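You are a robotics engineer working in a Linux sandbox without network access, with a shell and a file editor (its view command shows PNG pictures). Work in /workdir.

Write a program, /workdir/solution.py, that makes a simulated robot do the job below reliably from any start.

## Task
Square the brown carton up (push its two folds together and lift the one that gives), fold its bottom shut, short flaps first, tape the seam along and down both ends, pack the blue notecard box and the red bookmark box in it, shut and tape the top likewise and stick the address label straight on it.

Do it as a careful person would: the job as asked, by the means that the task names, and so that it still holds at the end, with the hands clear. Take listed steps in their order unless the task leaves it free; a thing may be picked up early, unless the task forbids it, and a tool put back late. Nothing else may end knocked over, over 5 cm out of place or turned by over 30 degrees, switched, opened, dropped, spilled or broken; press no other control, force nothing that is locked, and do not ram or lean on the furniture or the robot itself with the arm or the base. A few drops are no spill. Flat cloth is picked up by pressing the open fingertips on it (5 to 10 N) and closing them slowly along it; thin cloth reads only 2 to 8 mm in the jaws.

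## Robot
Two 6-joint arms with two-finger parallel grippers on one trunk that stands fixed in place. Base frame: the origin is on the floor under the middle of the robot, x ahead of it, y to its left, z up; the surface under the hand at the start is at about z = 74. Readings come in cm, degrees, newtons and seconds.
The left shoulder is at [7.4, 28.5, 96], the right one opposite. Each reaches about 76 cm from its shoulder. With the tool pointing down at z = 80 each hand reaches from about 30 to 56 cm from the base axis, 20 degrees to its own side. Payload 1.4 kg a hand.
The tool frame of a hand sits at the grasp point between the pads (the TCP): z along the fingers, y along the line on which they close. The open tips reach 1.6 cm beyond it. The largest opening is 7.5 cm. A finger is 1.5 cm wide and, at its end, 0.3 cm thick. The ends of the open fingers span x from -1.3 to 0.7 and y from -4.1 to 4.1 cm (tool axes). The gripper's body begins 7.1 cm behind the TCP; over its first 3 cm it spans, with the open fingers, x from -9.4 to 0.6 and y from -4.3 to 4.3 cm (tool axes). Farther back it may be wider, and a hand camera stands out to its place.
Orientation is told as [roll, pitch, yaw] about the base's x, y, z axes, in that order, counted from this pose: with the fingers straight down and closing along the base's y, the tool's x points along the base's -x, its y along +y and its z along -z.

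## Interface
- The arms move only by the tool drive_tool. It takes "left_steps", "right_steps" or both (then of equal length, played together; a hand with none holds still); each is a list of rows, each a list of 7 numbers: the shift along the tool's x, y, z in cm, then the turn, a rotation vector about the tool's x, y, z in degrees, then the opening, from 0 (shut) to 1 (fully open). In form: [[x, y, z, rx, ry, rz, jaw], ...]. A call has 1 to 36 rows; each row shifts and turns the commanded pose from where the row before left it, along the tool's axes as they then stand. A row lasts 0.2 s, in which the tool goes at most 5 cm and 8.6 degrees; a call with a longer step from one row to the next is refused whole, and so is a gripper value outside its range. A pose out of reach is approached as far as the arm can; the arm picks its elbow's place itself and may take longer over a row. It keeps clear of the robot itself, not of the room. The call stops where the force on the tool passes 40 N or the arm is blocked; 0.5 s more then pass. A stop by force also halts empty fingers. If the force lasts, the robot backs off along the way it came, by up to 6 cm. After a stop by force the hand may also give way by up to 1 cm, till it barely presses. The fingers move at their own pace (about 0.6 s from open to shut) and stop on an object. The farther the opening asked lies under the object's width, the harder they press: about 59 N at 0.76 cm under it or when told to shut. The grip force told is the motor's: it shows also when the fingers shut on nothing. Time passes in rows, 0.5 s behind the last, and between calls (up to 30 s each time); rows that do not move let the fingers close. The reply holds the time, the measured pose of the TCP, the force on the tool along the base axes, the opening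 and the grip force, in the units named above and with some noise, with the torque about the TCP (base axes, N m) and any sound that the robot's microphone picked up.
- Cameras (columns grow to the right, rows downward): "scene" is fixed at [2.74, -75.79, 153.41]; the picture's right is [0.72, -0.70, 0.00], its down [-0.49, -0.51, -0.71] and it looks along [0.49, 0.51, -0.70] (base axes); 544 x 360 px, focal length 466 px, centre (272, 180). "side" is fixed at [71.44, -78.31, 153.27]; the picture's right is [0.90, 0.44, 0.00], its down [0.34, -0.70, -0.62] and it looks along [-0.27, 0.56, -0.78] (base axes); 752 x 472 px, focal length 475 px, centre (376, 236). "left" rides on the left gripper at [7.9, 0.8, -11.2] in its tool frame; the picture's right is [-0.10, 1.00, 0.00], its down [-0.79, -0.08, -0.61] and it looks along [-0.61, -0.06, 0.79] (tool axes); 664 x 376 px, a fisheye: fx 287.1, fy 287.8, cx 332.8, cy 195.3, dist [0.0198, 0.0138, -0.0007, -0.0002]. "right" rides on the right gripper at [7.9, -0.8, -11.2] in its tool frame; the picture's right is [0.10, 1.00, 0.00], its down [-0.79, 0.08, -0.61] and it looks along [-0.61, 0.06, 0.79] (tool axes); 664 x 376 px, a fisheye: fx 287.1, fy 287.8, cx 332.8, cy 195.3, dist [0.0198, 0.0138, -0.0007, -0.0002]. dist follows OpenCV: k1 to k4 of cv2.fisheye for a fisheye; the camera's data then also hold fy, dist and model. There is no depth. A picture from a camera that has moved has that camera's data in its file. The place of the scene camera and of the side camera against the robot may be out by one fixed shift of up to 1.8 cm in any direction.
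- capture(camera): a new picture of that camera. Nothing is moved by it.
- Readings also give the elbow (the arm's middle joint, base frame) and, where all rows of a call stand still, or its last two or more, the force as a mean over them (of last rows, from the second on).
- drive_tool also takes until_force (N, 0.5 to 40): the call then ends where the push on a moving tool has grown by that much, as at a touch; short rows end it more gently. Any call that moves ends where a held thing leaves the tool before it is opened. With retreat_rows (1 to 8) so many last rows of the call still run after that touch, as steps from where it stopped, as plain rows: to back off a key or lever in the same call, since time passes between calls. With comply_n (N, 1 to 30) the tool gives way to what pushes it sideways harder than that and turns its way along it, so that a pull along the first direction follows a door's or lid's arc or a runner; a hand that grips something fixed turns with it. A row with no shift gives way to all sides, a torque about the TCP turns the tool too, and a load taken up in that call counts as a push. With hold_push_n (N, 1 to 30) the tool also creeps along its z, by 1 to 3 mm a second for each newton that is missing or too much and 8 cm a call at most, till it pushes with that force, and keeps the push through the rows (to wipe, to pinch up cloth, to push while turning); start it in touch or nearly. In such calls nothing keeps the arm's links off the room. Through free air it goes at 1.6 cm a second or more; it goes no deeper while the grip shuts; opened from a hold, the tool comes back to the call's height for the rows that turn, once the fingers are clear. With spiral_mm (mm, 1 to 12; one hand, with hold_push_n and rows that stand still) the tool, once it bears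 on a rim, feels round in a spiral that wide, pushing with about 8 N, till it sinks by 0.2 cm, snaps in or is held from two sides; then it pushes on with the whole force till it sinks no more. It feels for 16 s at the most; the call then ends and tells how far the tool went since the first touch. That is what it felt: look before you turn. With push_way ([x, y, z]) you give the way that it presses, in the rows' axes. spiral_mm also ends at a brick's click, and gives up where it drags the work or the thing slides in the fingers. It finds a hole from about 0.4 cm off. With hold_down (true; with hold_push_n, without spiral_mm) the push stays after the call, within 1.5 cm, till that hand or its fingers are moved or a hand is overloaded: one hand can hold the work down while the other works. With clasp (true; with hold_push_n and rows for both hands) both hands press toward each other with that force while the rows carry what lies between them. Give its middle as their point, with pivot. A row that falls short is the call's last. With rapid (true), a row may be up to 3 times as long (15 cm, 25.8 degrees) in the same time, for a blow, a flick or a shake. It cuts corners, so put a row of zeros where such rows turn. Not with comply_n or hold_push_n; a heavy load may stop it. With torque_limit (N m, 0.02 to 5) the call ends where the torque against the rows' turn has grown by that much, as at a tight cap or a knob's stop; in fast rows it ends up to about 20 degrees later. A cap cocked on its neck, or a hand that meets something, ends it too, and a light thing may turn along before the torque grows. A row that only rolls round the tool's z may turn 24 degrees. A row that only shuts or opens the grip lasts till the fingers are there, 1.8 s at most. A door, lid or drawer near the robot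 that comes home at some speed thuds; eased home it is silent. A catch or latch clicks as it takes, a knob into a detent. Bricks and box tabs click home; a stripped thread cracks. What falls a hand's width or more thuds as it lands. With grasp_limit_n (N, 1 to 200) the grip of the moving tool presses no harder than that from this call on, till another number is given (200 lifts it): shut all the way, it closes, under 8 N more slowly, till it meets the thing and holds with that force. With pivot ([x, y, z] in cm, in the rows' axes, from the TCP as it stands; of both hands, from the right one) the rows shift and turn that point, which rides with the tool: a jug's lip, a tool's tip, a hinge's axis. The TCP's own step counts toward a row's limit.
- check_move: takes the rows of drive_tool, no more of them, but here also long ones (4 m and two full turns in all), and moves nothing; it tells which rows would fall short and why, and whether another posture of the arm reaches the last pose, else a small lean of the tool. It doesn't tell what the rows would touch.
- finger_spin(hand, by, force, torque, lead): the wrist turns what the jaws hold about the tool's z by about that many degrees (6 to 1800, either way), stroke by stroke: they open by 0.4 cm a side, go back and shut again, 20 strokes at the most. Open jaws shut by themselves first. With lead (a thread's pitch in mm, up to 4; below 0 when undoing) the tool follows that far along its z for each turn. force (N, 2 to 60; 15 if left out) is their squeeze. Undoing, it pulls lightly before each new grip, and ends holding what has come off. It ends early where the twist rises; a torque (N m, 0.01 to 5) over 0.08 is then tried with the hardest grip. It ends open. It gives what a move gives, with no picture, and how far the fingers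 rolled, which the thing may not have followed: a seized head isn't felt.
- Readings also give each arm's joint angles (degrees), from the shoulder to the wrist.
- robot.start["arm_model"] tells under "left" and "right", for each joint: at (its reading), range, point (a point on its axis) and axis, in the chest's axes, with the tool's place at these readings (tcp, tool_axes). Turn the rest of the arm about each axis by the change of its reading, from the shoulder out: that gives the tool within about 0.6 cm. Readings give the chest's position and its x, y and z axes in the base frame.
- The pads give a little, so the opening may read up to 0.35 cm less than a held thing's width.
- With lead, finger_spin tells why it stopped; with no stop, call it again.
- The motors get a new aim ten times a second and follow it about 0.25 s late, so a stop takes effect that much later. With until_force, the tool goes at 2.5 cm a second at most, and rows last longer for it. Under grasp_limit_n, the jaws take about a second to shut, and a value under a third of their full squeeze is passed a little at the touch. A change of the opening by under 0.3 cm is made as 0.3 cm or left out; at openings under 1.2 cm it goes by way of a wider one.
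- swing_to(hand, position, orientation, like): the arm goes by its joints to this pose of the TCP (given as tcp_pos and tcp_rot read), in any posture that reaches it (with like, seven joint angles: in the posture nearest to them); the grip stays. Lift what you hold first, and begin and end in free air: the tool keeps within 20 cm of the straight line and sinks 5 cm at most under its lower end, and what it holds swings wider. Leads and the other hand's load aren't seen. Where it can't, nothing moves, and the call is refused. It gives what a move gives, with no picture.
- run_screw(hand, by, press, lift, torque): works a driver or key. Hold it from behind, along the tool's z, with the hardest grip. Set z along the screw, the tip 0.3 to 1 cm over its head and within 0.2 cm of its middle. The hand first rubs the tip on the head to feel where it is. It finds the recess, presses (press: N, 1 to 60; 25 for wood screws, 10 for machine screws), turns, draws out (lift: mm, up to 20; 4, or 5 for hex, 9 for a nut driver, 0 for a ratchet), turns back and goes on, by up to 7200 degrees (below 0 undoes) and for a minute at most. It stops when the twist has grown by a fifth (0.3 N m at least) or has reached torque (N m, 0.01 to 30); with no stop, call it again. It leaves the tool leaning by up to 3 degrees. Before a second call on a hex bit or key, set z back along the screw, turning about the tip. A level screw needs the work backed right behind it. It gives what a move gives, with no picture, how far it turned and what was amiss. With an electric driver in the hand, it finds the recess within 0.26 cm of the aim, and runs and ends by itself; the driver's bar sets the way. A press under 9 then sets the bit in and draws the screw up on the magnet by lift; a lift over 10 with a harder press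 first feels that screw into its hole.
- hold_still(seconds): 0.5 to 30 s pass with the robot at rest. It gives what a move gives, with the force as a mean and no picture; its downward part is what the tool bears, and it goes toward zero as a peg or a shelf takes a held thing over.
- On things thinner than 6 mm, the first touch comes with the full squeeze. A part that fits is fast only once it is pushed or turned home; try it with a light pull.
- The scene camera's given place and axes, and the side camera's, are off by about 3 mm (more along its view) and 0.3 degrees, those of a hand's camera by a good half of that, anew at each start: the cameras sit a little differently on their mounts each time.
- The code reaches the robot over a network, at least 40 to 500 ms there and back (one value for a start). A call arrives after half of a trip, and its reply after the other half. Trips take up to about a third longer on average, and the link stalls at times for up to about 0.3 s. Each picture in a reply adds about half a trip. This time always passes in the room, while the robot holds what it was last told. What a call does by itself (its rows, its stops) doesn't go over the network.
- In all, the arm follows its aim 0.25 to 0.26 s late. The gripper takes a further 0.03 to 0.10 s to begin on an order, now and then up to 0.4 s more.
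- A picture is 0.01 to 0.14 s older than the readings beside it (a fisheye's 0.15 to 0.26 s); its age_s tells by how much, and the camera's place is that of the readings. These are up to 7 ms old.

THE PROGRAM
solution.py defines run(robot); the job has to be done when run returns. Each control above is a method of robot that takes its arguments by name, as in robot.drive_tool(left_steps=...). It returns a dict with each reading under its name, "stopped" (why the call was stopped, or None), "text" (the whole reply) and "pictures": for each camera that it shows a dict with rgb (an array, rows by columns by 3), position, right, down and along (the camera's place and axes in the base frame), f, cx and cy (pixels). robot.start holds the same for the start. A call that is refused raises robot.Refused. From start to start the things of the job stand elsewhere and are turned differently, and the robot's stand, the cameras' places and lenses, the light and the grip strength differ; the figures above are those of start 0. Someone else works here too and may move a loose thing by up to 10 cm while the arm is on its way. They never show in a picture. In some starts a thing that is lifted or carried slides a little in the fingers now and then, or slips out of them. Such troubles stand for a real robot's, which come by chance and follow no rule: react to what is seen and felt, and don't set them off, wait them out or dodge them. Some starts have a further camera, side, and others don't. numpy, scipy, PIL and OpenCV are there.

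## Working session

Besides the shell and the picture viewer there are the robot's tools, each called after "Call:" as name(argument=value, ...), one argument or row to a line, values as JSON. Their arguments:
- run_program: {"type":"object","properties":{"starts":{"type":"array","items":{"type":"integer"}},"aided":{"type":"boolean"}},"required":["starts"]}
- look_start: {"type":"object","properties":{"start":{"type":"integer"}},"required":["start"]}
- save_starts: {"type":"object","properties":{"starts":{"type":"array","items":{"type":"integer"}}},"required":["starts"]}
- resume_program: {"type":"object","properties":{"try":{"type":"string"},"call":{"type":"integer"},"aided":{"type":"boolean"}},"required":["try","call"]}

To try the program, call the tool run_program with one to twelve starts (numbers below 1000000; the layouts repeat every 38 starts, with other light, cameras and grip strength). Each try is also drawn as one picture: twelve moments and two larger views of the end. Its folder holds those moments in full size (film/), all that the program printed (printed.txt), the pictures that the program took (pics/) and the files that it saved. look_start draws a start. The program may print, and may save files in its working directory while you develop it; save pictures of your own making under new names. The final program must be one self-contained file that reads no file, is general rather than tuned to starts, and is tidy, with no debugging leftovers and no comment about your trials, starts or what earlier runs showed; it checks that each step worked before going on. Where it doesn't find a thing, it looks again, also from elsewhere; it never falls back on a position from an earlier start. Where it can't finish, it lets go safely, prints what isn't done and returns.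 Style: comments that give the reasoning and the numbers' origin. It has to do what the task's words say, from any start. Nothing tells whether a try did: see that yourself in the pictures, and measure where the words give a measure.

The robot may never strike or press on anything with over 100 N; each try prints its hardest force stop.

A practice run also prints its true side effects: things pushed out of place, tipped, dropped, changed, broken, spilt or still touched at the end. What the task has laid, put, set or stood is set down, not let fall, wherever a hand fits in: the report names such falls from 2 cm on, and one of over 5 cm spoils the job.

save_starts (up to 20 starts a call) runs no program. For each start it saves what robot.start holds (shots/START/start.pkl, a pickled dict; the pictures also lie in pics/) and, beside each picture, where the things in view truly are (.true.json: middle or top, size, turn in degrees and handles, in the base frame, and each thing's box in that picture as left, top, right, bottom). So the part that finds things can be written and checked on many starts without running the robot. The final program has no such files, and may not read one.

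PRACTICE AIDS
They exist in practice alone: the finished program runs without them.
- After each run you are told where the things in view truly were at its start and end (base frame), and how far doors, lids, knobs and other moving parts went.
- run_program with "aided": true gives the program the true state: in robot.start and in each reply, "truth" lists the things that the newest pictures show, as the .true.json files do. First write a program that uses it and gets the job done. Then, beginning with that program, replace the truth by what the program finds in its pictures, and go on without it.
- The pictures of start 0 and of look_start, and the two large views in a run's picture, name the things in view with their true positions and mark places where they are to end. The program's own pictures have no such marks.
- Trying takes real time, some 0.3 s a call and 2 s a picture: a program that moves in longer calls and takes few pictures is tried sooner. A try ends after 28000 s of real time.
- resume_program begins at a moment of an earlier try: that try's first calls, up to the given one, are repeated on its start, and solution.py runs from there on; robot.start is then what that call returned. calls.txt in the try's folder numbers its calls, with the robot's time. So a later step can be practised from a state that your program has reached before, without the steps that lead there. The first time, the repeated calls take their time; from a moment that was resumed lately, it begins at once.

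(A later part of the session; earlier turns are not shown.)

```bash
cd /workdir && cat src/00_head.py src/10_arm.py
```

```text
"""Square a flat carton up, close and tape its bottom, pack it, close and tape its top, label it.

Lengths are in cm, angles in degrees, forces in N, all in the robot's base frame.
"""
import re
from contextlib import suppress
from copy import copy
from dataclasses import dataclass, field, replace
from functools import cached_property, lru_cache, partial
from itertools import combinations, islice, product

import cv2
import numpy as np
from scipy.optimize import least_squares
from scipy.spatial.transform import Rotation

X, Y, Z = np.eye(3)
HANDS = ("left", "right")
TABLE = 74.0


class Failed(Exception):
    """A step did not work; the message says what was missing."""


class Slipped(Failed):
    """What a hand carried has left its fingers."""


# ---------------------------------------------------------------- geometry

def vec(*values):
    return np.array(values if len(values) > 1 else values[0], float)


def unit(v):
    return vec(v) / np.linalg.norm(v)


def cross(a, b):
    """As numpy's, which is slow for the many small arrays that the planning goes through."""
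    return a[..., (1, 2, 0)] * b[..., (2, 0, 1)] - a[..., (2, 0, 1)] * b[..., (1, 2, 0)]


def sin(degrees):
    return np.sin(np.radians(degrees))


def cos(degrees):
    return np.cos(np.radians(degrees))


def wrap(degrees, period=360):
    return (degrees + period / 2) % period - period / 2


def heading(v):
    return np.degrees(np.arctan2(v[1], v[0]))


def level(degrees):
    """The level direction with that heading."""
    return vec(cos(degrees), sin(degrees), 0)


def turned(turn):
    """The matrix of a rotation vector given in degrees."""
    return Rotation.from_rotvec(vec(turn), degrees=True).as_matrix()


def turn_of(matrix):
    return Rotation.from_matrix(matrix).as_rotvec(degrees=True)


def axes(z, x):
    """Tool axes with z along the fingers and x as near to the given x as can be."""
    z = unit(z)
    x = unit(x - z * (z @ x))
    return np.c_[x, cross(z, x), z]


DOWN = np.diag([-1.0, 1.0, -1.0])


def pointing(towards, tilt, roll=0):
    """Fingers tilted from straight down towards a heading; at roll 0 the camera is behind them."""
    return turned(Z * towards) @ turned(-Y * tilt) @ DOWN @ turned(Z * roll)


@dataclass
class Box:
    centre: np.ndarray
    axes: np.ndarray
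    half: np.ndarray

    def distance(self, points):
        out = np.abs((points - self.centre) @ self.axes) - self.half
        return np.linalg.norm(np.maximum(out, 0), axis=-1) + np.minimum(out.max(axis=-1), 0)

    def corners(self):
        signs = vec([(x, y, z) for x in (-1, 1) for y in (-1, 1) for z in (-1, 1)])
        return self.centre + (signs * self.half) @ self.axes.T


def on_table(place, yaw, size):
    return Box(vec(place[0], place[1], TABLE + size[2] / 2), turned(Z * yaw), vec(size) / 2)


# ---------------------------------------------------------------- the arms

# Lengths and limits as robot.start["arm_model"] gives them. The joints are counted alike for
# both arms: heading, shoulder, elbow, wrist pitch, wrist yaw (0 = straight), roll.
UPPER_ARM, FOREARM, ELBOW_SET, WRIST_LINK = 26.4, 25.23, 13.76, 7.42
TCP_FROM_WRIST = vec(4.46, 0, 16.6)
LOWEST = vec(-140, -88, 15, -88, -88, -118)
HIGHEST = vec(140, 118, 175, 88, 88, 118)
# N cm per degree: how far the joints trail their command under a load.
STIFFNESS = vec(140, 140, 140, 18, 18, 18)
# Beyond that, gears and links give by this share more, which the readings do not show.
UNREAD_GIVE = 0.046
TIP = vec(0, 0, 1.6)
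OPENING = 7.5
# The beam that carries the arms, and the mast on it.
TRUNK = (Box(vec(0, 0, 84), np.eye(3), vec(15, 45, 5)), Box(vec(-6, 0, 130), np.eye(3), vec(4, 4, 45)))


@dataclass
class Mount:
    """Where an arm's shoulder stands, how it leans, and by how much each joint's reading is off."""
    place: np.ndarray
    turn: np.ndarray = field(default_factory=lambda: np.eye(3))
    offsets: np.ndarray = field(default_factory=lambda: np.zeros(6))


# What the robot believes of itself; its readings and commands are in these terms.
BELIEVED = {"left": Mount(vec(6, 30, 96)), "right": Mount(vec(6, -30, 96))}


def joints_for(mount, place, turn):
    """The joint angles for one pose of the TCP or a whole array of them."""
    x, y, height = ((place - turn @ TCP_FROM_WRIST - mount.place) @ mount.turn).T
    swing, turn = np.arctan2(y, x), mount.turn.T @ turn
    # The tool's axes by their parts outwards from the shoulder, sideways and up.
    out = turn[..., 0, :].T * np.cos(swing) + turn[..., 1, :].T * np.sin(swing)
    side = turn[..., 1, :].T * np.cos(swing) - turn[..., 0, :].T * np.sin(swing)
    up = turn[..., 2, :].T
    pitch, yaw = np.arctan2(out[2], -up[2]), np.arcsin(np.clip(side[2], -1, 1))
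    back = -out * np.cos(pitch) - up * np.sin(pitch)
    reach, height = np.hypot(x, y) - 2 - WRIST_LINK * np.sin(pitch), height + WRIST_LINK * np.cos(pitch)
    span = (reach ** 2 + height ** 2 - UPPER_ARM ** 2 - FOREARM ** 2) / (2 * UPPER_ARM * FOREARM)
    bend = np.arccos(np.clip(span, -1, 1))
    lean = np.arctan2(reach, height) - np.arctan2(FOREARM * np.sin(bend), UPPER_ARM + FOREARM * np.cos(bend))
    q = np.degrees([swing, lean, bend, np.pi - pitch - lean - bend, yaw, np.arctan2(-back[1], back[0])])
    return q.T + vec(0, 0, ELBOW_SET, -ELBOW_SET, 0, 0) - mount.offsets


def slack(q):
    """Degrees left to the nearest joint limit; below 0 the pose is out of reach."""
    return np.minimum(q - LOWEST, HIGHEST - q).min(axis=-1)


class Posture:
    """Where the links are, for one set of joint angles or a whole array of them."""

    def __init__(self, mount, q):
        a = np.moveaxis(q + mount.offsets, -1, 0)[..., None]
        ahead, left, up = mount.turn.T
        out = ahead * cos(a[0]) + left * sin(a[0])
        side = cross(up, out)

        def in_plane(from_up):
            return out * sin(from_up) + up * cos(from_up)

        self.root = mount.place
        self.shoulder = mount.place + 2 * out
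        self.elbow = self.shoulder + UPPER_ARM * in_plane(a[1])
        self.forearm_root = self.elbow + 6 * in_plane(a[1] + a[2] - 90)
        self.knuckle = self.elbow + FOREARM * in_plane(a[1] + a[2] - ELBOW_SET)
        link = in_plane(a[1] + a[2] + a[3])
        self.front = in_plane(a[1] + a[2] + a[3] - 90)
        self.wrist = self.knuckle + WRIST_LINK * link
        z = link * cos(a[4]) + side * sin(a[4])
        x = -self.front * cos(a[5]) - cross(z, self.front) * sin(a[5])
        self.turn = np.stack([x, cross(z, x), z], axis=-1)
        self.place = self.wrist + self.turn @ TCP_FROM_WRIST
        self.joint_axes = (up, side, side, side, self.front, z)

    def torques(self, force, point):
        pivots = (self.root, self.shoulder, self.elbow, self.knuckle, self.wrist, self.wrist)
        return vec([axis @ cross(point - pivot, force) for axis, pivot in zip(self.joint_axes, pivots)])

    def sag(self):
        """How far the arm's own weight turns each joint without its reading showing it."""
        weights = ((13, (self.shoulder + self.elbow) / 2, 2), (12, (self.elbow + self.knuckle) / 2, 3),
                   (4, self.wrist, 4), (10, self.wrist + self.turn @ vec(1, 0, 5), 6))
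        torque = sum(self.torques(-weight * Z, point) * (np.arange(6) < joints)
                     for weight, point, joints in weights)
        return UNREAD_GIVE * torque / STIFFNESS

    def balls(self, in_hand):
        """Centres and radii of balls that fill the arm; in_hand lists those of the tool."""
        links = [(self.shoulder + (self.elbow - self.shoulder) * k, 4.5) for k in (0.3, 0.55, 0.8, 1)]
        links += [(self.forearm_root + (self.knuckle - self.forearm_root) * k, 3.8)
                  for k in np.linspace(0, 1, 6)]
        links += [(self.wrist + 6 * self.front, 4.3), (self.knuckle + 4 * self.front, 3)]
        held = self.place[..., None, :] + in_hand[:, :3] @ np.swapaxes(self.turn, -1, -2)
        centres = np.concatenate([np.stack([c for c, _ in links], axis=-2), held], axis=-2)
        return centres, np.r_[[r for _, r in links], in_hand[:, 3]]


@lru_cache
def hand_balls(jaw):
    """The gripper as balls (x, y, z, radius in the tool frame): wedge fingers, body, camera."""
    gap = jaw * OPENING / 2
    balls = [(-4.46, 0, z, 3.2) for z in (-11, -14, -17)]
    balls += [(2, 0, -12.5, 1), (4.5, 0, -12.5, 1), (8.3, 0, -12.6, 2.1)]
    balls += [(x, y, -8.6, 1.9) for x in (-7.9, -4.4, -0.9) for y in (-2.8, 2.8)]
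    for s in (-1, 1):
        balls += [(-0.2, s * (gap + 0.15), 0.9, 0.7), (-0.6, s * (gap + 0.3), -0.8, 1.1)]
        balls += [(x, s * (0.8 * gap + 0.5), -3, 1.3) for x in (-0.6, -2.6)]
        balls += [(x, s * (0.6 * gap + 0.9), -5.6, 1.5) for x in (-0.8, -4.4)]
    return vec(balls)


# So many of an arm's balls come before those of the fingers.
ABOVE_FINGERS = 24


def gap_to(balls, boxes):
    centres, radii = balls
    # The first two balls, next to the shoulder, always lie close to the trunk.
    gaps = [(box.distance(centres[..., 2:, :]) - radii[2:]).min(axis=-1) for box in TRUNK]
    return np.min(gaps + [(box.distance(centres) - radii).min(axis=-1) for box in boxes], axis=0)


def gap_between(first, second):
    apart = np.linalg.norm(first[0][..., None, :] - second[0][..., None, :, :], axis=-1)
    return (apart - first[1][:, None] - second[1]).min(axis=(-1, -2))


def other_than(hand):
    return HANDS[hand == "left"]


@dataclass
class Aim:
    """A pose for the TCP, the jaws' opening, and a force to exert through a point in the tool's frame."""
    place: np.ndarray
    turn: np.ndarray
    jaw: float = None
    force: np.ndarray = field(default_factory=lambda: np.zeros(3))
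    contact: np.ndarray = field(default_factory=TIP.copy)

    def shifted(self, by):
        return replace(self, place=self.place + by)

    def backed(self, by):
        return Aim(self.place - by * self.turn[:, 2], self.turn, self.jaw)

    def lifted(self, by):
        """Open fingers leave a thing upwards, unless one of them is under it."""
        return self.shifted(by * Z) if abs(self.turn[2, 1]) < 0.4 else self.backed(by)

    def towards(self, other, k):
        return Aim(self.place + k * (other.place - self.place),
                   self.turn @ turned(k * turn_of(self.turn.T @ other.turn)),
                   other.jaw, self.force + k * (other.force - self.force), other.contact)

    @property
    def tip(self):
        return self.place + self.turn @ TIP


def tips_at(point, turn, jaw=None, force=(0, 0, 0)):
    return Aim(point - turn @ TIP, turn, jaw, vec(force))


@dataclass
class Load:
    """What a hand carries, in its tool frame."""
    weight: float = 0.0
    centre: np.ndarray = field(default_factory=lambda: np.zeros(3))
    balls: np.ndarray = field(default_factory=lambda: np.zeros((0, 4)))


class Arms:
    """Moves the arms to absolute poses, allowing for their softness and keeping clear of things."""

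    def __init__(self, robot):
        self.robot = robot
        self.reply = robot.start
        self.mount = dict(BELIEVED)
        self.load = {hand: Load() for hand in HANDS}
        self.command = {hand: self.reading(hand) for hand in HANDS}
        self.aim = {hand: self.measured(hand) for hand in HANDS}
        self.random = np.random.default_rng(0)
        self.heard = ""
        # Hands whose command is known only roughly, as the robot has cut their rows short.
        self.adrift = set()

    def reading(self, hand):
        turn = Rotation.from_euler("xyz", self.reply[hand + "_tcp_rot"], degrees=True).as_matrix()
        return Aim(vec(self.reply[hand + "_tcp_pos"]), turn @ DOWN, min(1.0, self.width(hand) / OPENING))

    def bent_joints(self, hand, reading):
        """The joint angles behind a reading, with what they give unseen under weight and load."""
        q, commanded = (joints_for(BELIEVED[hand], a.place, a.turn) for a in (reading, self.command[hand]))
        return q + Posture(BELIEVED[hand], q).sag() + UNREAD_GIVE * (q - commanded)

    def measured(self, hand):
        """Where the tool truly is."""
        reading = self.reading(hand)
        posture = Posture(self.mount[hand], self.bent_joints(hand, reading))
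        return Aim(posture.place, posture.turn, reading.jaw)

    def width(self, hand):
        return max(0.0, self.reply[hand + "_grip_width"])

    def joints(self, hand, aim=None):
        """The joint angles for an aim, the present one if none is given, or for a list of them."""
        aim = aim or self.aim[hand]
        if isinstance(aim, list):
            aim = Aim(vec([one.place for one in aim]), vec([one.turn for one in aim]))
        return joints_for(self.mount[hand], aim.place, aim.turn)

    def command_for(self, hand, aim, load=None):
        """The joints are springs: to exert a force, command them that far beyond the pose."""
        q = self.joints(hand, aim)
        if slack(q) < -1:
            raise Failed(f"the {hand} hand cannot reach {aim.place.round()}")
        posture, load = Posture(self.mount[hand], q), load or self.load[hand]
        torque = posture.torques(aim.force, aim.place + aim.turn @ aim.contact)
        torque += posture.torques(load.weight * Z, aim.place + aim.turn @ load.centre)
        q = q - posture.sag() + (1 + UNREAD_GIVE) * torque / STIFFNESS
        posture = Posture(BELIEVED[hand], np.clip(q, LOWEST + 1.5, HIGHEST - 1.5))
        return Aim(posture.place, posture.turn, aim.jaw)

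    def move(self, step=2.0, turn=6.0, options=None, **ways):
        """Run through lists of aims, one list a hand, together; False if the robot stopped early."""
        ways = {hand: way if isinstance(way, list) else [way] for hand, way in ways.items()}
        rows = {hand: [] for hand in ways}
        last = {hand: (self.aim[hand], self.command[hand]) for hand in ways}
        for aims in zip(*ways.values()):
            new, count = {}, 1
            for hand, aim in zip(ways, aims):
                aim = replace(aim, jaw=last[hand][0].jaw) if aim.jaw is None else aim
                new[hand] = (aim, self.command_for(hand, aim))
                before, after = last[hand][1], new[hand][1]
                count = max(count, np.linalg.norm(after.place - before.place) / step,
                            np.linalg.norm(turn_of(before.turn.T @ after.turn)) / turn)
            count = int(np.ceil(count - 1e-6))
            for hand in ways:
                rows[hand] += [tuple(a.towards(b, k / count) for a, b in zip(last[hand], new[hand]))
                               for k in range(1, count + 1)]
            last = new
        for first in range(0, len(rows[hand]), 36):
            pressing = {other: aim for other, aim in self.aim.items() if other not in ways and aim.force.any()}
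            if self.send({hand: r[first:first + 36] for hand, r in rows.items()}, options or {}):
                continue
            stop = self.reply["stopped"] or ""
            if "left the tool" not in stop:
                return False
            if any(self.load[hand].weight for hand in ways if hand in stop or len(ways) == 1):
                raise Slipped(stop)
            # The robot also says so when card that lay between open fingers moves away.
            row = re.search(r"row (\d+)", stop)
            done = min(first + (int(row[1]) if row else 36), len(rows[hand]) - 1)
            ways = {hand: [aim for aim, _ in r[done:]] for hand, r in rows.items()}
            return self.move(step, turn, options, **ways, **{h: [aim] * len(ways[hand]) for h, aim in pressing.items()})
        return True

    def send(self, rows, options):
        steps = {}
        for hand, pairs in rows.items():
            steps[hand + "_steps"] = []
            for aim, command in pairs:
                before = self.command[hand]
                row = [*((command.place - before.place) @ before.turn),
                       *turn_of(before.turn.T @ command.turn), command.jaw]
                steps[hand + "_steps"].append([float(v) for v in row])
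                self.aim[hand], self.command[hand] = aim, command
        self.reply = self.robot.drive_tool(**steps, **options)
        self.heard += str(self.reply.get("heard") or "")
        self.adrift |= {hand for hand in rows if any(key.startswith(hand + " hand out of reach") for key in self.reply)}
        if self.reply["stopped"]:
            # After a stop the robot counts its rows from where the tools stand.
            self.adrift = set(HANDS)
            for hand in HANDS:
                self.command[hand] = replace(self.reading(hand), jaw=self.aim[hand].jaw)
                self.aim[hand] = replace(self.measured(hand), jaw=self.aim[hand].jaw)
        return not self.reply["stopped"]

    def anchor(self, hand):
        """Rows are relative, so an error in the command would stay. In free air, give it absolutely."""
        command = self.command[hand]
        angles = Rotation.from_matrix(command.turn @ DOWN).as_euler("xyz", degrees=True)
        with suppress(self.robot.Refused):
            self.reply = self.robot.swing_to(hand=hand, position=command.place.tolist(), orientation=angles.tolist(),
                                             like=self.reply[hand + "_joint angles"])
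            self.adrift.discard(hand)

    def grip(self, hand, jaw, **options):
        """Open or shut the jaws and return what they then hold."""
        self.move(options=options, **{hand: replace(self.aim[hand], jaw=jaw)})
        return self.width(hand)

    def balls(self, hand, q, jaw=None, load=None):
        in_hand = hand_balls(self.aim[hand].jaw if jaw is None else jaw)
        return Posture(self.mount[hand], q).balls(np.r_[in_hand, (load or self.load[hand]).balls])

    def commanded_balls(self, hand, way, load=None):
        """The arm along a way as the robot sees it when it keeps its arms apart: at its commands."""
        commands = [self.command_for(hand, aim, load) for aim in way]
        q = joints_for(BELIEVED[hand], vec([one.place for one in commands]), vec([one.turn for one in commands]))
        return Posture(BELIEVED[hand], q).balls(hand_balls(0))

    def clearance(self, hand, q, boxes, jaw=None):
        """The least gap between that arm, at joint angles q, and the boxes, the trunk and its twin."""
        balls, other = self.balls(hand, q, jaw), other_than(hand)
        return np.minimum(gap_to(balls, boxes), gap_between(balls, self.balls(other, self.joints(other))))

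    def ease(self, boxes, touched=(), loads=None, **ways):
        """The room in cm that the ways would leave; 4 degrees of a joint or 0.5 cm of reach count as 1.

        The fingers and their load may meet the touched boxes, and the hand come 2 cm closer to them.
        """
        room, balls = np.inf, []
        for hand, way in ways.items():
            way = way if isinstance(way, list) else [way]
            q = self.joints(hand, way)
            unreached = (UPPER_ARM + FOREARM) * (1 - cos((q[:, 2].min() - ELBOW_SET) / 2))
            room = min(room, slack(q).min() / 4, 2 * unreached)
            if room < 0:
                return room - 5
            centres, radii = self.balls(hand, q, max(aim.jaw or 0 for aim in way), (loads or {}).get(hand))
            balls.append((centres, radii))
            room = min(room, gap_to(balls[-1], boxes).min(),
                       gap_to((centres[:, :ABOVE_FINGERS], radii[:ABOVE_FINGERS] - 2), touched).min())
        return min(room, gap_between(*balls).min()) if len(balls) == 2 else room

    def route(self, hand, goal, boxes, jaw, margin):
        """Joint-space corners of a short way to the goal that keeps the margin, or None."""
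        start = self.joints(hand)
        lever = vec(1, 1, 0.8, 0.5, 0.45, 0.3)
        ends = [(q, self.clearance(hand, q, boxes, jaw) - 0.3) for q in (start, goal)]

        def length(a, b):
            return np.linalg.norm((a - b) * lever, axis=-1)

        def free(a, b):
            q = np.linspace(a, b, int(length(a, b) / 2.5) + 2)
            # Close to its ends the way may be as tight as they are.
            need = np.min([gap + 0.12 * length(q, end) for end, gap in ends], axis=0)
            return (self.clearance(hand, q, boxes, jaw) >= np.minimum(need, margin)).all()

        if free(start, goal):
            return [start, goal]
        for spread in (15, 30, 45):
            mix = self.random.uniform(-0.1, 1.1, (400, 1))
            via = start + mix * (goal - start) + self.random.normal(0, spread, (400, 6))
            via = via[slack(via) > 6]
            via = via[self.clearance(hand, via, boxes, jaw) > margin]
            via = via[np.argsort(length(via, start) + length(via, goal))][:70]
            near, far = [], []
            for q in via:
                from_start, to_goal = free(start, q), free(q, goal)
                if from_start and to_goal:
                    return [start, q, goal]
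                near += [q] * bool(from_start)
                far += [q] * bool(to_goal)
            pairs = sorted(((a, b) for a in near for b in far),
                           key=lambda p: length(start, p[0]) + length(*p) + length(p[1], goal))
            for a, b in pairs[:80]:
                if free(a, b):
                    return [start, a, b, goal]
        return None

    def travel(self, hand, aim, boxes):
        """Go through free air to the aim."""
        goal = self.joints(hand, aim)
        if slack(goal) < 0:
            raise Failed(f"the {hand} hand cannot reach {aim.place.round()}")
        jaw = self.aim[hand].jaw if aim.jaw is None else aim.jaw
        widest = max(jaw, self.aim[hand].jaw)
        for _ in range(3):
            # The tool cuts corners and trails its command by up to 2 cm in a quick move.
            corners = self.route(hand, goal, boxes, widest, 3) or self.route(hand, goal, boxes, widest, 1)
            if corners is None:
                break
            way = []
            for a, b in zip(corners, corners[1:]):
                posture = Posture(self.mount[hand], np.linspace(a, b, int(np.abs(a - b).max() / 4) + 2)[1:])
                way += [Aim(p, t, jaw) for p, t in zip(posture.place, posture.turn)]
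            if self.move(step=4.5, turn=8.4, **{hand: way}):
                if hand in self.adrift or np.linalg.norm(self.measured(hand).place - aim.place) > 1.5:
                    self.anchor(hand)
                return
        raise Failed(f"the {hand} hand finds no free way to {aim.place.round()}")
```

```bash
cd /workdir && cat src/60_square.py src/90_job.py; cat dev/data.py
```

```text
# ---------------------------------------------------------------- squaring the carton up

def opened(flat, corner):
    """The lying tube at another corner angle, its lower wall where it was."""
    return lying_carton(flat.place + level(flat.yaw) * WIDTH / 2 * (cos(flat.corner) - cos(corner)), flat.yaw, corner)


# Ways to hold the hands at the folds: the slant against the carton's length, and the roll.
AT_FOLDS = {"left": list(product((180, 155, 205), (-90, 90))), "right": list(product((-20, 0, 20), (90, -90)))}


def on_fold(flat, hand, style, corner, push=0.0, lift=2.0):
    """The left fingertips against the left fold; the right fold in the notch of the right ones.

    The right hand pushes along the short wall, which keeps the fold in the notch, and lifts it with
    the 2 N that the four creases take.
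    """
    d, lower = level(flat.yaw), flat.walls()[0][3]
    out, onwards = Z * sin(corner) - d * cos(corner), Z * cos(corner) + d * sin(corner)
    force, (slant, roll) = lift * onwards - push * out, style
    if hand == "left":
        return tips_at(lower + d * LENGTH / 2, pointing(flat.yaw + slant, 33, roll), 0,
                       -d * (force @ d) - (2 + 0.1 * push) * Z)
    tilt = np.interp(corner, (30, 70, 90, 120), (35, 52, 45, 30))
    return tips_at(lower - d * LENGTH / 2 + (WIDTH - 0.1) * out, pointing(flat.yaw + slant, tilt, roll), 0.13, force)


def together(poses):
    """From a list of both hands' aims to each hand's list."""
    return {hand: [pose[hand] for pose in poses] for hand in poses[0]}


def beside_fold(flat, hand, style, height):
    aim = on_fold(flat, hand, style, 0)
    return Aim(aim.place + level(flat.yaw) * (2 if hand == "left" else -2) + height * Z, aim.turn, aim.jaw)


def ease_at_fold(work, flat, hand, style):
    way = [beside_fold(flat, hand, style, height) for height in (0, 5)]
    way += [on_fold(flat, hand, style, corner) for corner in ((45, 90, 115, 140) if hand == "right" else ())]
    return min(work.ease(flat, **{hand: way}), work.over_table(way[0].tip) - 1)


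def square_up(work, push):
    arms, flat = work.arms, work.carton
    styles = {hand: choose("square the carton up", AT_FOLDS[hand],
                           lambda style: ease_at_fold(work, flat, hand, style)) for hand in HANDS}

    def ways(steps, hands=HANDS):
        return {hand: [on_fold(flat, hand, styles[hand], *step) for step in steps] for hand in hands}

    work.travel(**{hand: beside_fold(flat, hand, styles[hand], 5) for hand in HANDS})
    # The tips slide up to the folds on the table, so that they meet both layers.
    arms.move(step=1.5, **{hand: replace(beside_fold(flat, hand, styles[hand], -0.1), force=-2 * Z) for hand in HANDS})
    arms.move(step=0.7, **ways([(0, 2, -2), (0, 12, -2)]))
    # The flat carton buckles at about 14 N, and then takes less and less.
    arms.move(step=0.8, turn=3, **ways([(3, 12, 0), (7, push, 0.5), (15, push, 1), (25, 11, 2), (40, 8, 2),
                                        (55, 6, 2), (70, 5, 2), (90, 5, 1.5)]))
    work.note(opened(flat, 90))
    arms.move(left=beside_fold(flat, "left", styles["left"], 2))
    work.rest("left")
    # The creases spring back by about 50 degrees, so the tube is leant over as far as it goes.
    arms.move(step=0.8, turn=3, **ways([(100, 5, 1.5), (115, 5, 1.5), (128, 4, 1.5), (140, 3, 1.5), (130, 1, 0),
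                                        (115, 0, 0), (100, 0, 0)], ["right"]))
    arms.move(right=arms.aim["right"].shifted(5 * Z))
    work.note(opened(flat, 80))


def tipped(place, yaw, angle, corner):
    """The tube with its near end raised from lying (0 degrees) to standing (90)."""
    d = level(yaw)
    return Carton(place, turned(d * angle) @ np.c_[d, Z, cross(d, Z)], corner)


def raising(lying, standing):
    """The carton on its way from lying to standing, 2.5 cm clear of the table."""
    way = []
    for k in np.linspace(0, 1, 7):
        place = lying.place + k * (standing.place - lying.place)
        place[2] = TABLE + 2.5 + (standing.place[2] - TABLE) * sin(90 * k) + (lying.place[2] - TABLE) * cos(90 * k)
        way.append(replace(tipped(place, lying.yaw + k * wrap(standing.yaw - lying.yaw), 90 * k, lying.corner),
                           upper=lying.upper))
    return way


# Ways to pinch a flap for raising: the hand, its slant off the tube's axis, its droop, and how far
# along the flap it goes towards its own side.
PINCHES = [("left", 55, 20, 0), ("left", 55, 35, 5), ("left", 70, 35, 5), ("right", 55, 20, 0)]


def pinching_long(carton, pinch, lying, jaw=0):
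    """On the uppermost flap at the near end, from the hand's own side.

    As far as the tube is lying, the fingers droop against the flap, to keep the hand off the trunk.
    That leaves the flap bent out by 8 degrees, which the standing pose allows for.
    """
    (hand, slant, droop, along), (d, n, u) = pinch, carton.turn.T
    side, droop = d if hand == "left" else -d, 8 + lying * (droop - 8)
    point = carton.walls()[0][2] - (CREASE[2] + FLAP[2] - 2.5) * u + along * side
    return tips_at(point, axes((u * cos(droop) - n * sin(droop)) * cos(slant) - side * sin(slant), side), jaw)


def taking_long(lying, pinch):
    on = pinching_long(lying, pinch, 1, 0.5)
    return [on.shifted(1.5 * Z - 5 * lying.turn[:, 2]), on]


def standing_way(pinch, lying, standing):
    """Aims for: the open fingers off the flap, on it, the raising, setting down, drawing off."""
    poses = raising(lying, standing)
    way = [pinching_long(pose, pinch, k) for pose, k in zip(poses, np.linspace(1, 0, len(poses)))]
    last = way[-1].shifted(-2.6 * Z)
    return [*taking_long(lying, pinch), *way, last, replace(last, jaw=0.5).backed(6)]


def stand_up(work, places):
    """Raise the lying tube by a long flap and stand it at the first of the places that suits."""
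    arms, lying = work.arms, work.carton

    def rate(candidate):
        standing, pinch = candidate
        return min(work.ease(without=["carton"], **{pinch[0]: standing_way(pinch, lying, standing)}),
                   *(work.gap_round(pose) + 1.5 for pose in raising(lying, standing)[1:]))

    standing, pinch = choose("stand the carton up", ((place, pinch) for place in places for pinch in PINCHES), rate)
    hand, (off, on, *way, down, away) = pinch[0], standing_way(pinch, lying, standing)
    work.travel(**{hand: off})
    arms.move(**{hand: on})
    check(0.05 < arms.grip(hand, 0) < 1, "the fingers have missed the flap")
    arms.load[hand] = Load(1.0, (lying.place - on.place) @ on.turn)
    arms.move(turn=5, **{hand: way})
    arms.move(step=1, **{hand: down})
    arms.load[hand] = Load()
    arms.grip(hand, 0.5)
    arms.move(**{hand: away})
    # The lower long wall is now the near one.
    work.note(replace(standing, corner=180 - lying.corner))


def pressing(flat, spots, force=0.0, before=None):
    """Shut fingertips on spots of the flat carton. The table holds it back with half of their force."""
    aims = {}
    for hand, (spot, turn) in spots.items():
        point = flat.place + flat.turn @ spot
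        pull = np.zeros(3) if before is None else point - before.place - before.turn @ spot
        pull = 0.5 * pull / max(np.linalg.norm(pull), 0.3)
        aims[hand] = tips_at(vec(*point[:2], TABLE + 1), turn, 0, force * (pull - Z))
    return aims


def sliding(flat, goal, share=1.0):
    change = vec(*(goal.place - flat.place)[:2], wrap(goal.yaw - flat.yaw))
    return [flat.slid(k * change) for k in np.linspace(0, share, 7)]


def drags(flat, goal):
    """Ways to drag the carton towards the goal: two hands can turn it, one can only shift it.

    The pads' rubber touches only while the fingers tilt by 30 degrees at most.
    """
    shifted = laid(flat, *goal.place[:2], flat.yaw)
    single = [(sliding(flat, shifted), {"right": (np.zeros(3), pointing(20, tilt))}) for tilt in (10, 30)]
    double = []
    for share, far, across in product((1, 0.6, 0.3), (13, 9), (90, 115, 65, 140)):
        way = sliding(flat, goal, share)
        spot = np.clip(far * level(across) @ way[3].turn, -9.5 * vec(1.5, 1, 1), 9.5 * vec(1.5, 1, 1))
        double.append((way, {"left": (spot, pointing(-50, 30)), "right": (-spot, pointing(35, 20))}))
    return single + double if abs(wrap(goal.yaw - flat.yaw)) < 8 else double + single


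def bring_flat(work):
    """Drag the flat carton to where both hands can square it up and one can then raise it."""
    arms = work.arms

    def ease_at(flat):
        tube, room = opened(flat, 80), min(work.gap_round(flat) + 1.5, work.over_table(flat.place) - 4)
        tests = [(AT_FOLDS[hand], partial(ease_at_fold, work, flat, hand)) for hand in HANDS]
        tests += [(PINCHES, lambda pinch: work.ease(tube, **{pinch[0]: taking_long(tube, pinch)}))]
        for styles, rate in tests:
            if room > 0:
                room = min(room, roomiest(styles, rate, ample=3)[1])
        return room

    def swept(way):
        # A tight place at the start is no reason to stay there.
        return min(work.gap_round(pose) + 2 + max(0, 1 - work.gap_round(way[0])) for pose in way[1:])

    for drags_left in range(5, -1, -1):
        flat = work.find(work.carton, work.look_at("right", work.carton.place, 38) + work.picture(*work.eyes.fixed))
        if ease_at(flat) > 0.3 * drags_left or not drags_left:
            return
        spots = sorted(product(work.edge + np.arange(8, 30, 2.5), range(-34, -8, 3), range(60, 125, 10)),
                       key=lambda s: np.linalg.norm([*(s[:2] - flat.place[:2]), 0.3 * wrap(s[2] - flat.yaw)]))
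        goal, room = roomiest((laid(flat, *spot) for spot in spots),
                              lambda goal: min(ease_at(goal), swept(sliding(flat, goal)) + 0.5), ample=3)
        if ease_at(flat) > room - 0.8:
            return
        way, spots = choose("drag the carton", drags(flat, goal), lambda drag: min(
            swept(drag[0]), work.ease(flat, **together([pressing(pose, drag[1]) for pose in drag[0]]))))
        work.travel(**{hand: aim.shifted(5 * Z) for hand, aim in pressing(flat, spots).items()})
        arms.move(step=1.5, **together([pressing(flat, spots, force) for force in (0, 6)]))
        arms.move(step=1, **together([pressing(pose, spots, 6, before) for before, pose in zip(way, way[1:])]))
        # Friction holds the soft arms back by a centimetre or two, which is added to their aims.
        arms.move(step=1, **{hand: arms.aim[hand].shifted((arms.aim[hand].tip - arms.measured(hand).tip) * (1, 1, 0))
                             for hand in spots})
        arms.move(**{hand: [aim, aim.shifted(6 * Z)] for hand, aim in pressing(way[-1], spots).items()})
        work.note(way[-1])


# ---------------------------------------------------------------- the job

def free_hands(work):
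    """After a mishap: put back what a hand still carries, let go of all else, and draw the hands back."""
    arms = work.arms
    for hand in HANDS:
        now, (thing, grip) = arms.measured(hand), work.carried.get(hand, (None, None))
        if thing and abs(arms.width(hand) - grip.width) < 0.7:
            now.jaw = 0
        else:
            if thing:
                fallen = grip.held(thing, now)
                work.note(laid(thing, *fallen.place[:2], fallen.yaw))
            work.unload(hand)
            now.jaw = min(1, now.jaw + 0.2) if arms.width(hand) > 0.1 else 0
            arms.move(options={"grasp_limit_n": 200}, **{hand: now})
        ways = (now.backed(back).shifted(up * Z) for back, up in ((5, 3), (0, 7), (5, 0), (2, 1), (0, 0)))
        arms.move(step=1.5, **{hand: next((aim for aim in ways if slack(arms.joints(hand, aim)) > 1), now)})
    for hand in sorted(HANDS, key=work.carried.__contains__):
        if hand in work.carried:
            thing, grip = work.carried[hand]
            work.travel(thing.name, **{hand: grip.aim(thing).shifted(5 * Z)})
            put(work, hand, thing, seated(work, hand, thing, grip))
        work.rest(hand)


def recover(work):
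    """Free the hands, and look for what they had carried."""
    carried = [(hand, thing.name) for hand, (thing, _) in work.carried.items()]
    free_hands(work)
    for hand, name in carried:
        # The gun is four times as heavy as the carton and may have knocked it aside.
        if name == GUN.name:
            work.inspect()
        work.look_for(hand, name)


def persist(work, step, *arguments, tries=5):
    """Each step goes by where things were last seen, so after a mishap it is simply taken again."""
    for done in range(tries):
        try:
            if done:
                recover(work)
            return step(work, *arguments)
        except Failed as failure:
            if done == tries - 1:
                raise
            print(f"Trying again: {failure}")


def square(work):
    for push in (17, 24):
        bring_flat(work)
        square_up(work, push)
        if work.inspect(corner=12, otherwise=[opened(work.carton, FLAT)]).corner > 65:
            return
    raise Failed("the carton does not stay open")


def closing_places(work, on_flaps):
    """Places for the standing carton at which it can be folded and taped, the best first."""
    def room(carton):
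        shut, gun = replace(carton, upper=SHUT), {"right": TAPING.load(GUN)}
        return least((lambda: 2 * work.over_table(carton.box().corners()) + 2,
                      lambda: work.gap_round(carton, GUN.name),
                      lambda: short_style(work, "left", carton, carton)[1],
                      lambda: work.ease(shut, without=[GUN.name], loads=gun, right=rolling(carton, TAPING, TAPE_RUN)),
                      lambda: long_style(work, carton, "right")[1] + 0.5,
                      lambda: long_style(work, carton, "left")[1],
                      lambda: short_style(work, "right", carton, carton)[1],
                      lambda: hold_for(work, carton)[1] - 0.7))

    spots = sorted(product(work.edge + np.arange(9, 30, 2), range(-26, -3, 2), (130, 124, 135)),
                   key=lambda s: np.linalg.norm((vec(s) - (41 if on_flaps else 44, -17, 130)) * (1, 1, 0.3)))
    return best_first((standing_carton(spot[:2], spot[2], on_flaps) for spot in spots), room)


def erect(work, places):
    lying = work.carton
    try:
        stand_up(work, places(work))
    except Failed as failure:
        print(f"Looking again: {failure}")
        free_hands(work)
    check(work.inspect(corner=12, otherwise=[lying]).turn[2, 2] > 0.9, "the carton does not stand")


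def close_shorts(work, on_flaps):
    goal = work.carton if on_flaps else next(closing_places(work, on_flaps), None)
    check(goal, "there is no room to close the carton")
    try:
        fold_shorts(work, goal)
    except Failed as failure:
        print(f"Looking again: {failure}")
        free_hands(work)
    # From above, a flap inside the carton shows its angle only to some 20 degrees.
    felt, seen = work.carton.upper, work.inspect(corner=8, flaps=(8, 8, 3, 3)).upper
    upper = np.where(np.abs(seen - felt) < (35, 35, 0, 0), felt, seen)
    check(work.note(replace(work.carton, upper=upper)).upper[:2].min() > 65, "the short flaps have not gone in")


def close_longs(work):
    fold_longs(work)
    check(work.inspect(flaps=(2, 2, 6, 6)).upper[2:].min() > 25, "a long flap has sprung back")


def tape(work):
    for strips in range(4):
        ready_gun(work)
        if work.carton.upper[NEAR] > 80:
            ajar = replace(work.carton, upper=AJAR)
            if work.inspect(otherwise=[ajar]).upper[NEAR] > 80 and max(gaps_in_tape(work)) < 0.2:
                return
        check(strips < 3, "the tape does not stick")
        tape_seam(work)


STEPS = (("finding the things", survey),
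         ("laying the tape gun ready", ready_gun),
         ("making room", clear_goods),
         ("squaring the carton up", square),
         ("standing it bottom up", erect, partial(closing_places, on_flaps=True)),
         ("folding the bottom's short flaps", close_shorts, True),
         ("folding the bottom's long flaps", close_longs),
         ("taping the bottom", tape),
         ("tipping the carton over", lay_down),
         ("standing it upright", erect, packing_places),
         *((f"packing the {good.name}", pack, good) for good in GOODS),
         ("folding the top's short flaps", close_shorts, False),
         ("folding the top's long flaps", close_longs),
         ("taping the top", tape),
         ("sticking the label on", stick_label),
         ("checking the label", check_label),
         ("putting the tape gun back", return_gun))


def run(robot):
    work = Work(robot)
    for done, (_, step, *arguments) in enumerate(STEPS):
        try:
            persist(work, step, *arguments)
        except (Failed, robot.Refused) as failure:
            print(f"Stopped, as {failure}. Not done: {', '.join(what for what, *_ in STEPS[done:])}.")
            break
    free_hands(work)
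"""calibrated survey views of saved runs"""
import sys,pickle,glob,os,json; sys.path.insert(0,'/workdir/dev')
from core import *
import lib
np.set_printoptions(precision=2,suppress=True,linewidth=170)
class Fake:
    def __init__(s,start): s.start=pickle.load(open(f'/workdir/shots/{start%38}/start.pkl','rb'))
def survey(d):
    start=int(d.split('start')[-1]); f=d+'/cal.pkl'
    r=Fake(start); a=Arms(r); e=Eyes(r,a)
    if os.path.exists(f): T,V,a.mount,e.seat=pickle.load(open(f,'rb'))
    else: T,V,e.told=pickle.load(open(d+'/views.pkl','rb'))
    W=[]
    for v in V: w=View.__new__(View); w.__dict__.update(v); W.append(w)
    if not os.path.exists(f):
        e.seat=dict(e.told); calibrate(e,W); pickle.dump((T,[w.__dict__ for w in W],a.mount,e.seat),open(f,'wb'))
    for w in W: table_in(w)
    return T,W,e

def overlay(sights,thing,k=1):
    o=[]
    for s in sights:
        im=np.clip(s.colours,0,255).astype('u1'); vt=np.stack([np.clip(-s.votes,0,1)*160,np.clip(s.votes,0,1)*200,(s.votes==0)*120],-1).astype('u1')
        cs,_=cv2.findContours(s.cover(thing.parts()),cv2.RETR_LIST,cv2.CHAIN_APPROX_NONE)
        cv2.drawContours(im,cs,-1,(0,255,255),1); cv2.drawContours(vt,cs,-1,(255,255,255),1)
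        o+=[cv2.resize(x,(int(220*k),)*2) for x in(im,vt)]
    return o

def load_views(run,start,a,b):
    o=[]
    for f in sorted(glob.glob(f'/workdir/runs/{run:03d}_start{start}/views/*.pkl')):
        if a<=int(os.path.basename(f)[:4])<=b:
            d=pickle.load(open(f,'rb')); v=View.__new__(View); v.__dict__.update(d); v.rgb=cv2.imdecode(d['rgb'],1)
            v.hidden=np.unpackbits(d['hidden'])[:v.rgb.shape[0]*v.rgb.shape[1]].reshape(v.rgb.shape[:2]); v.n=int(os.path.basename(f)[:4]); o.append(v)
    return o
def load_work(run,start,call):
    """the Work of a run at a call, without a robot"""
    import core
    G=dict(vars(core)); exec(open('/workdir/dev/harness.py').read(),G)
    n,r,T,off,stt=G['states'](run,start)[call]; w=Work.__new__(Work); w.arms=Arms(Fake(0)); w.eyes=Eyes.__new__(Eyes)
    for o,d in zip((w,w.arms,w.eyes),G['thaw'](stt)): o.__dict__.update(d)
    w.arms.reply=r; w.T=T; w.off=off
    return w
```

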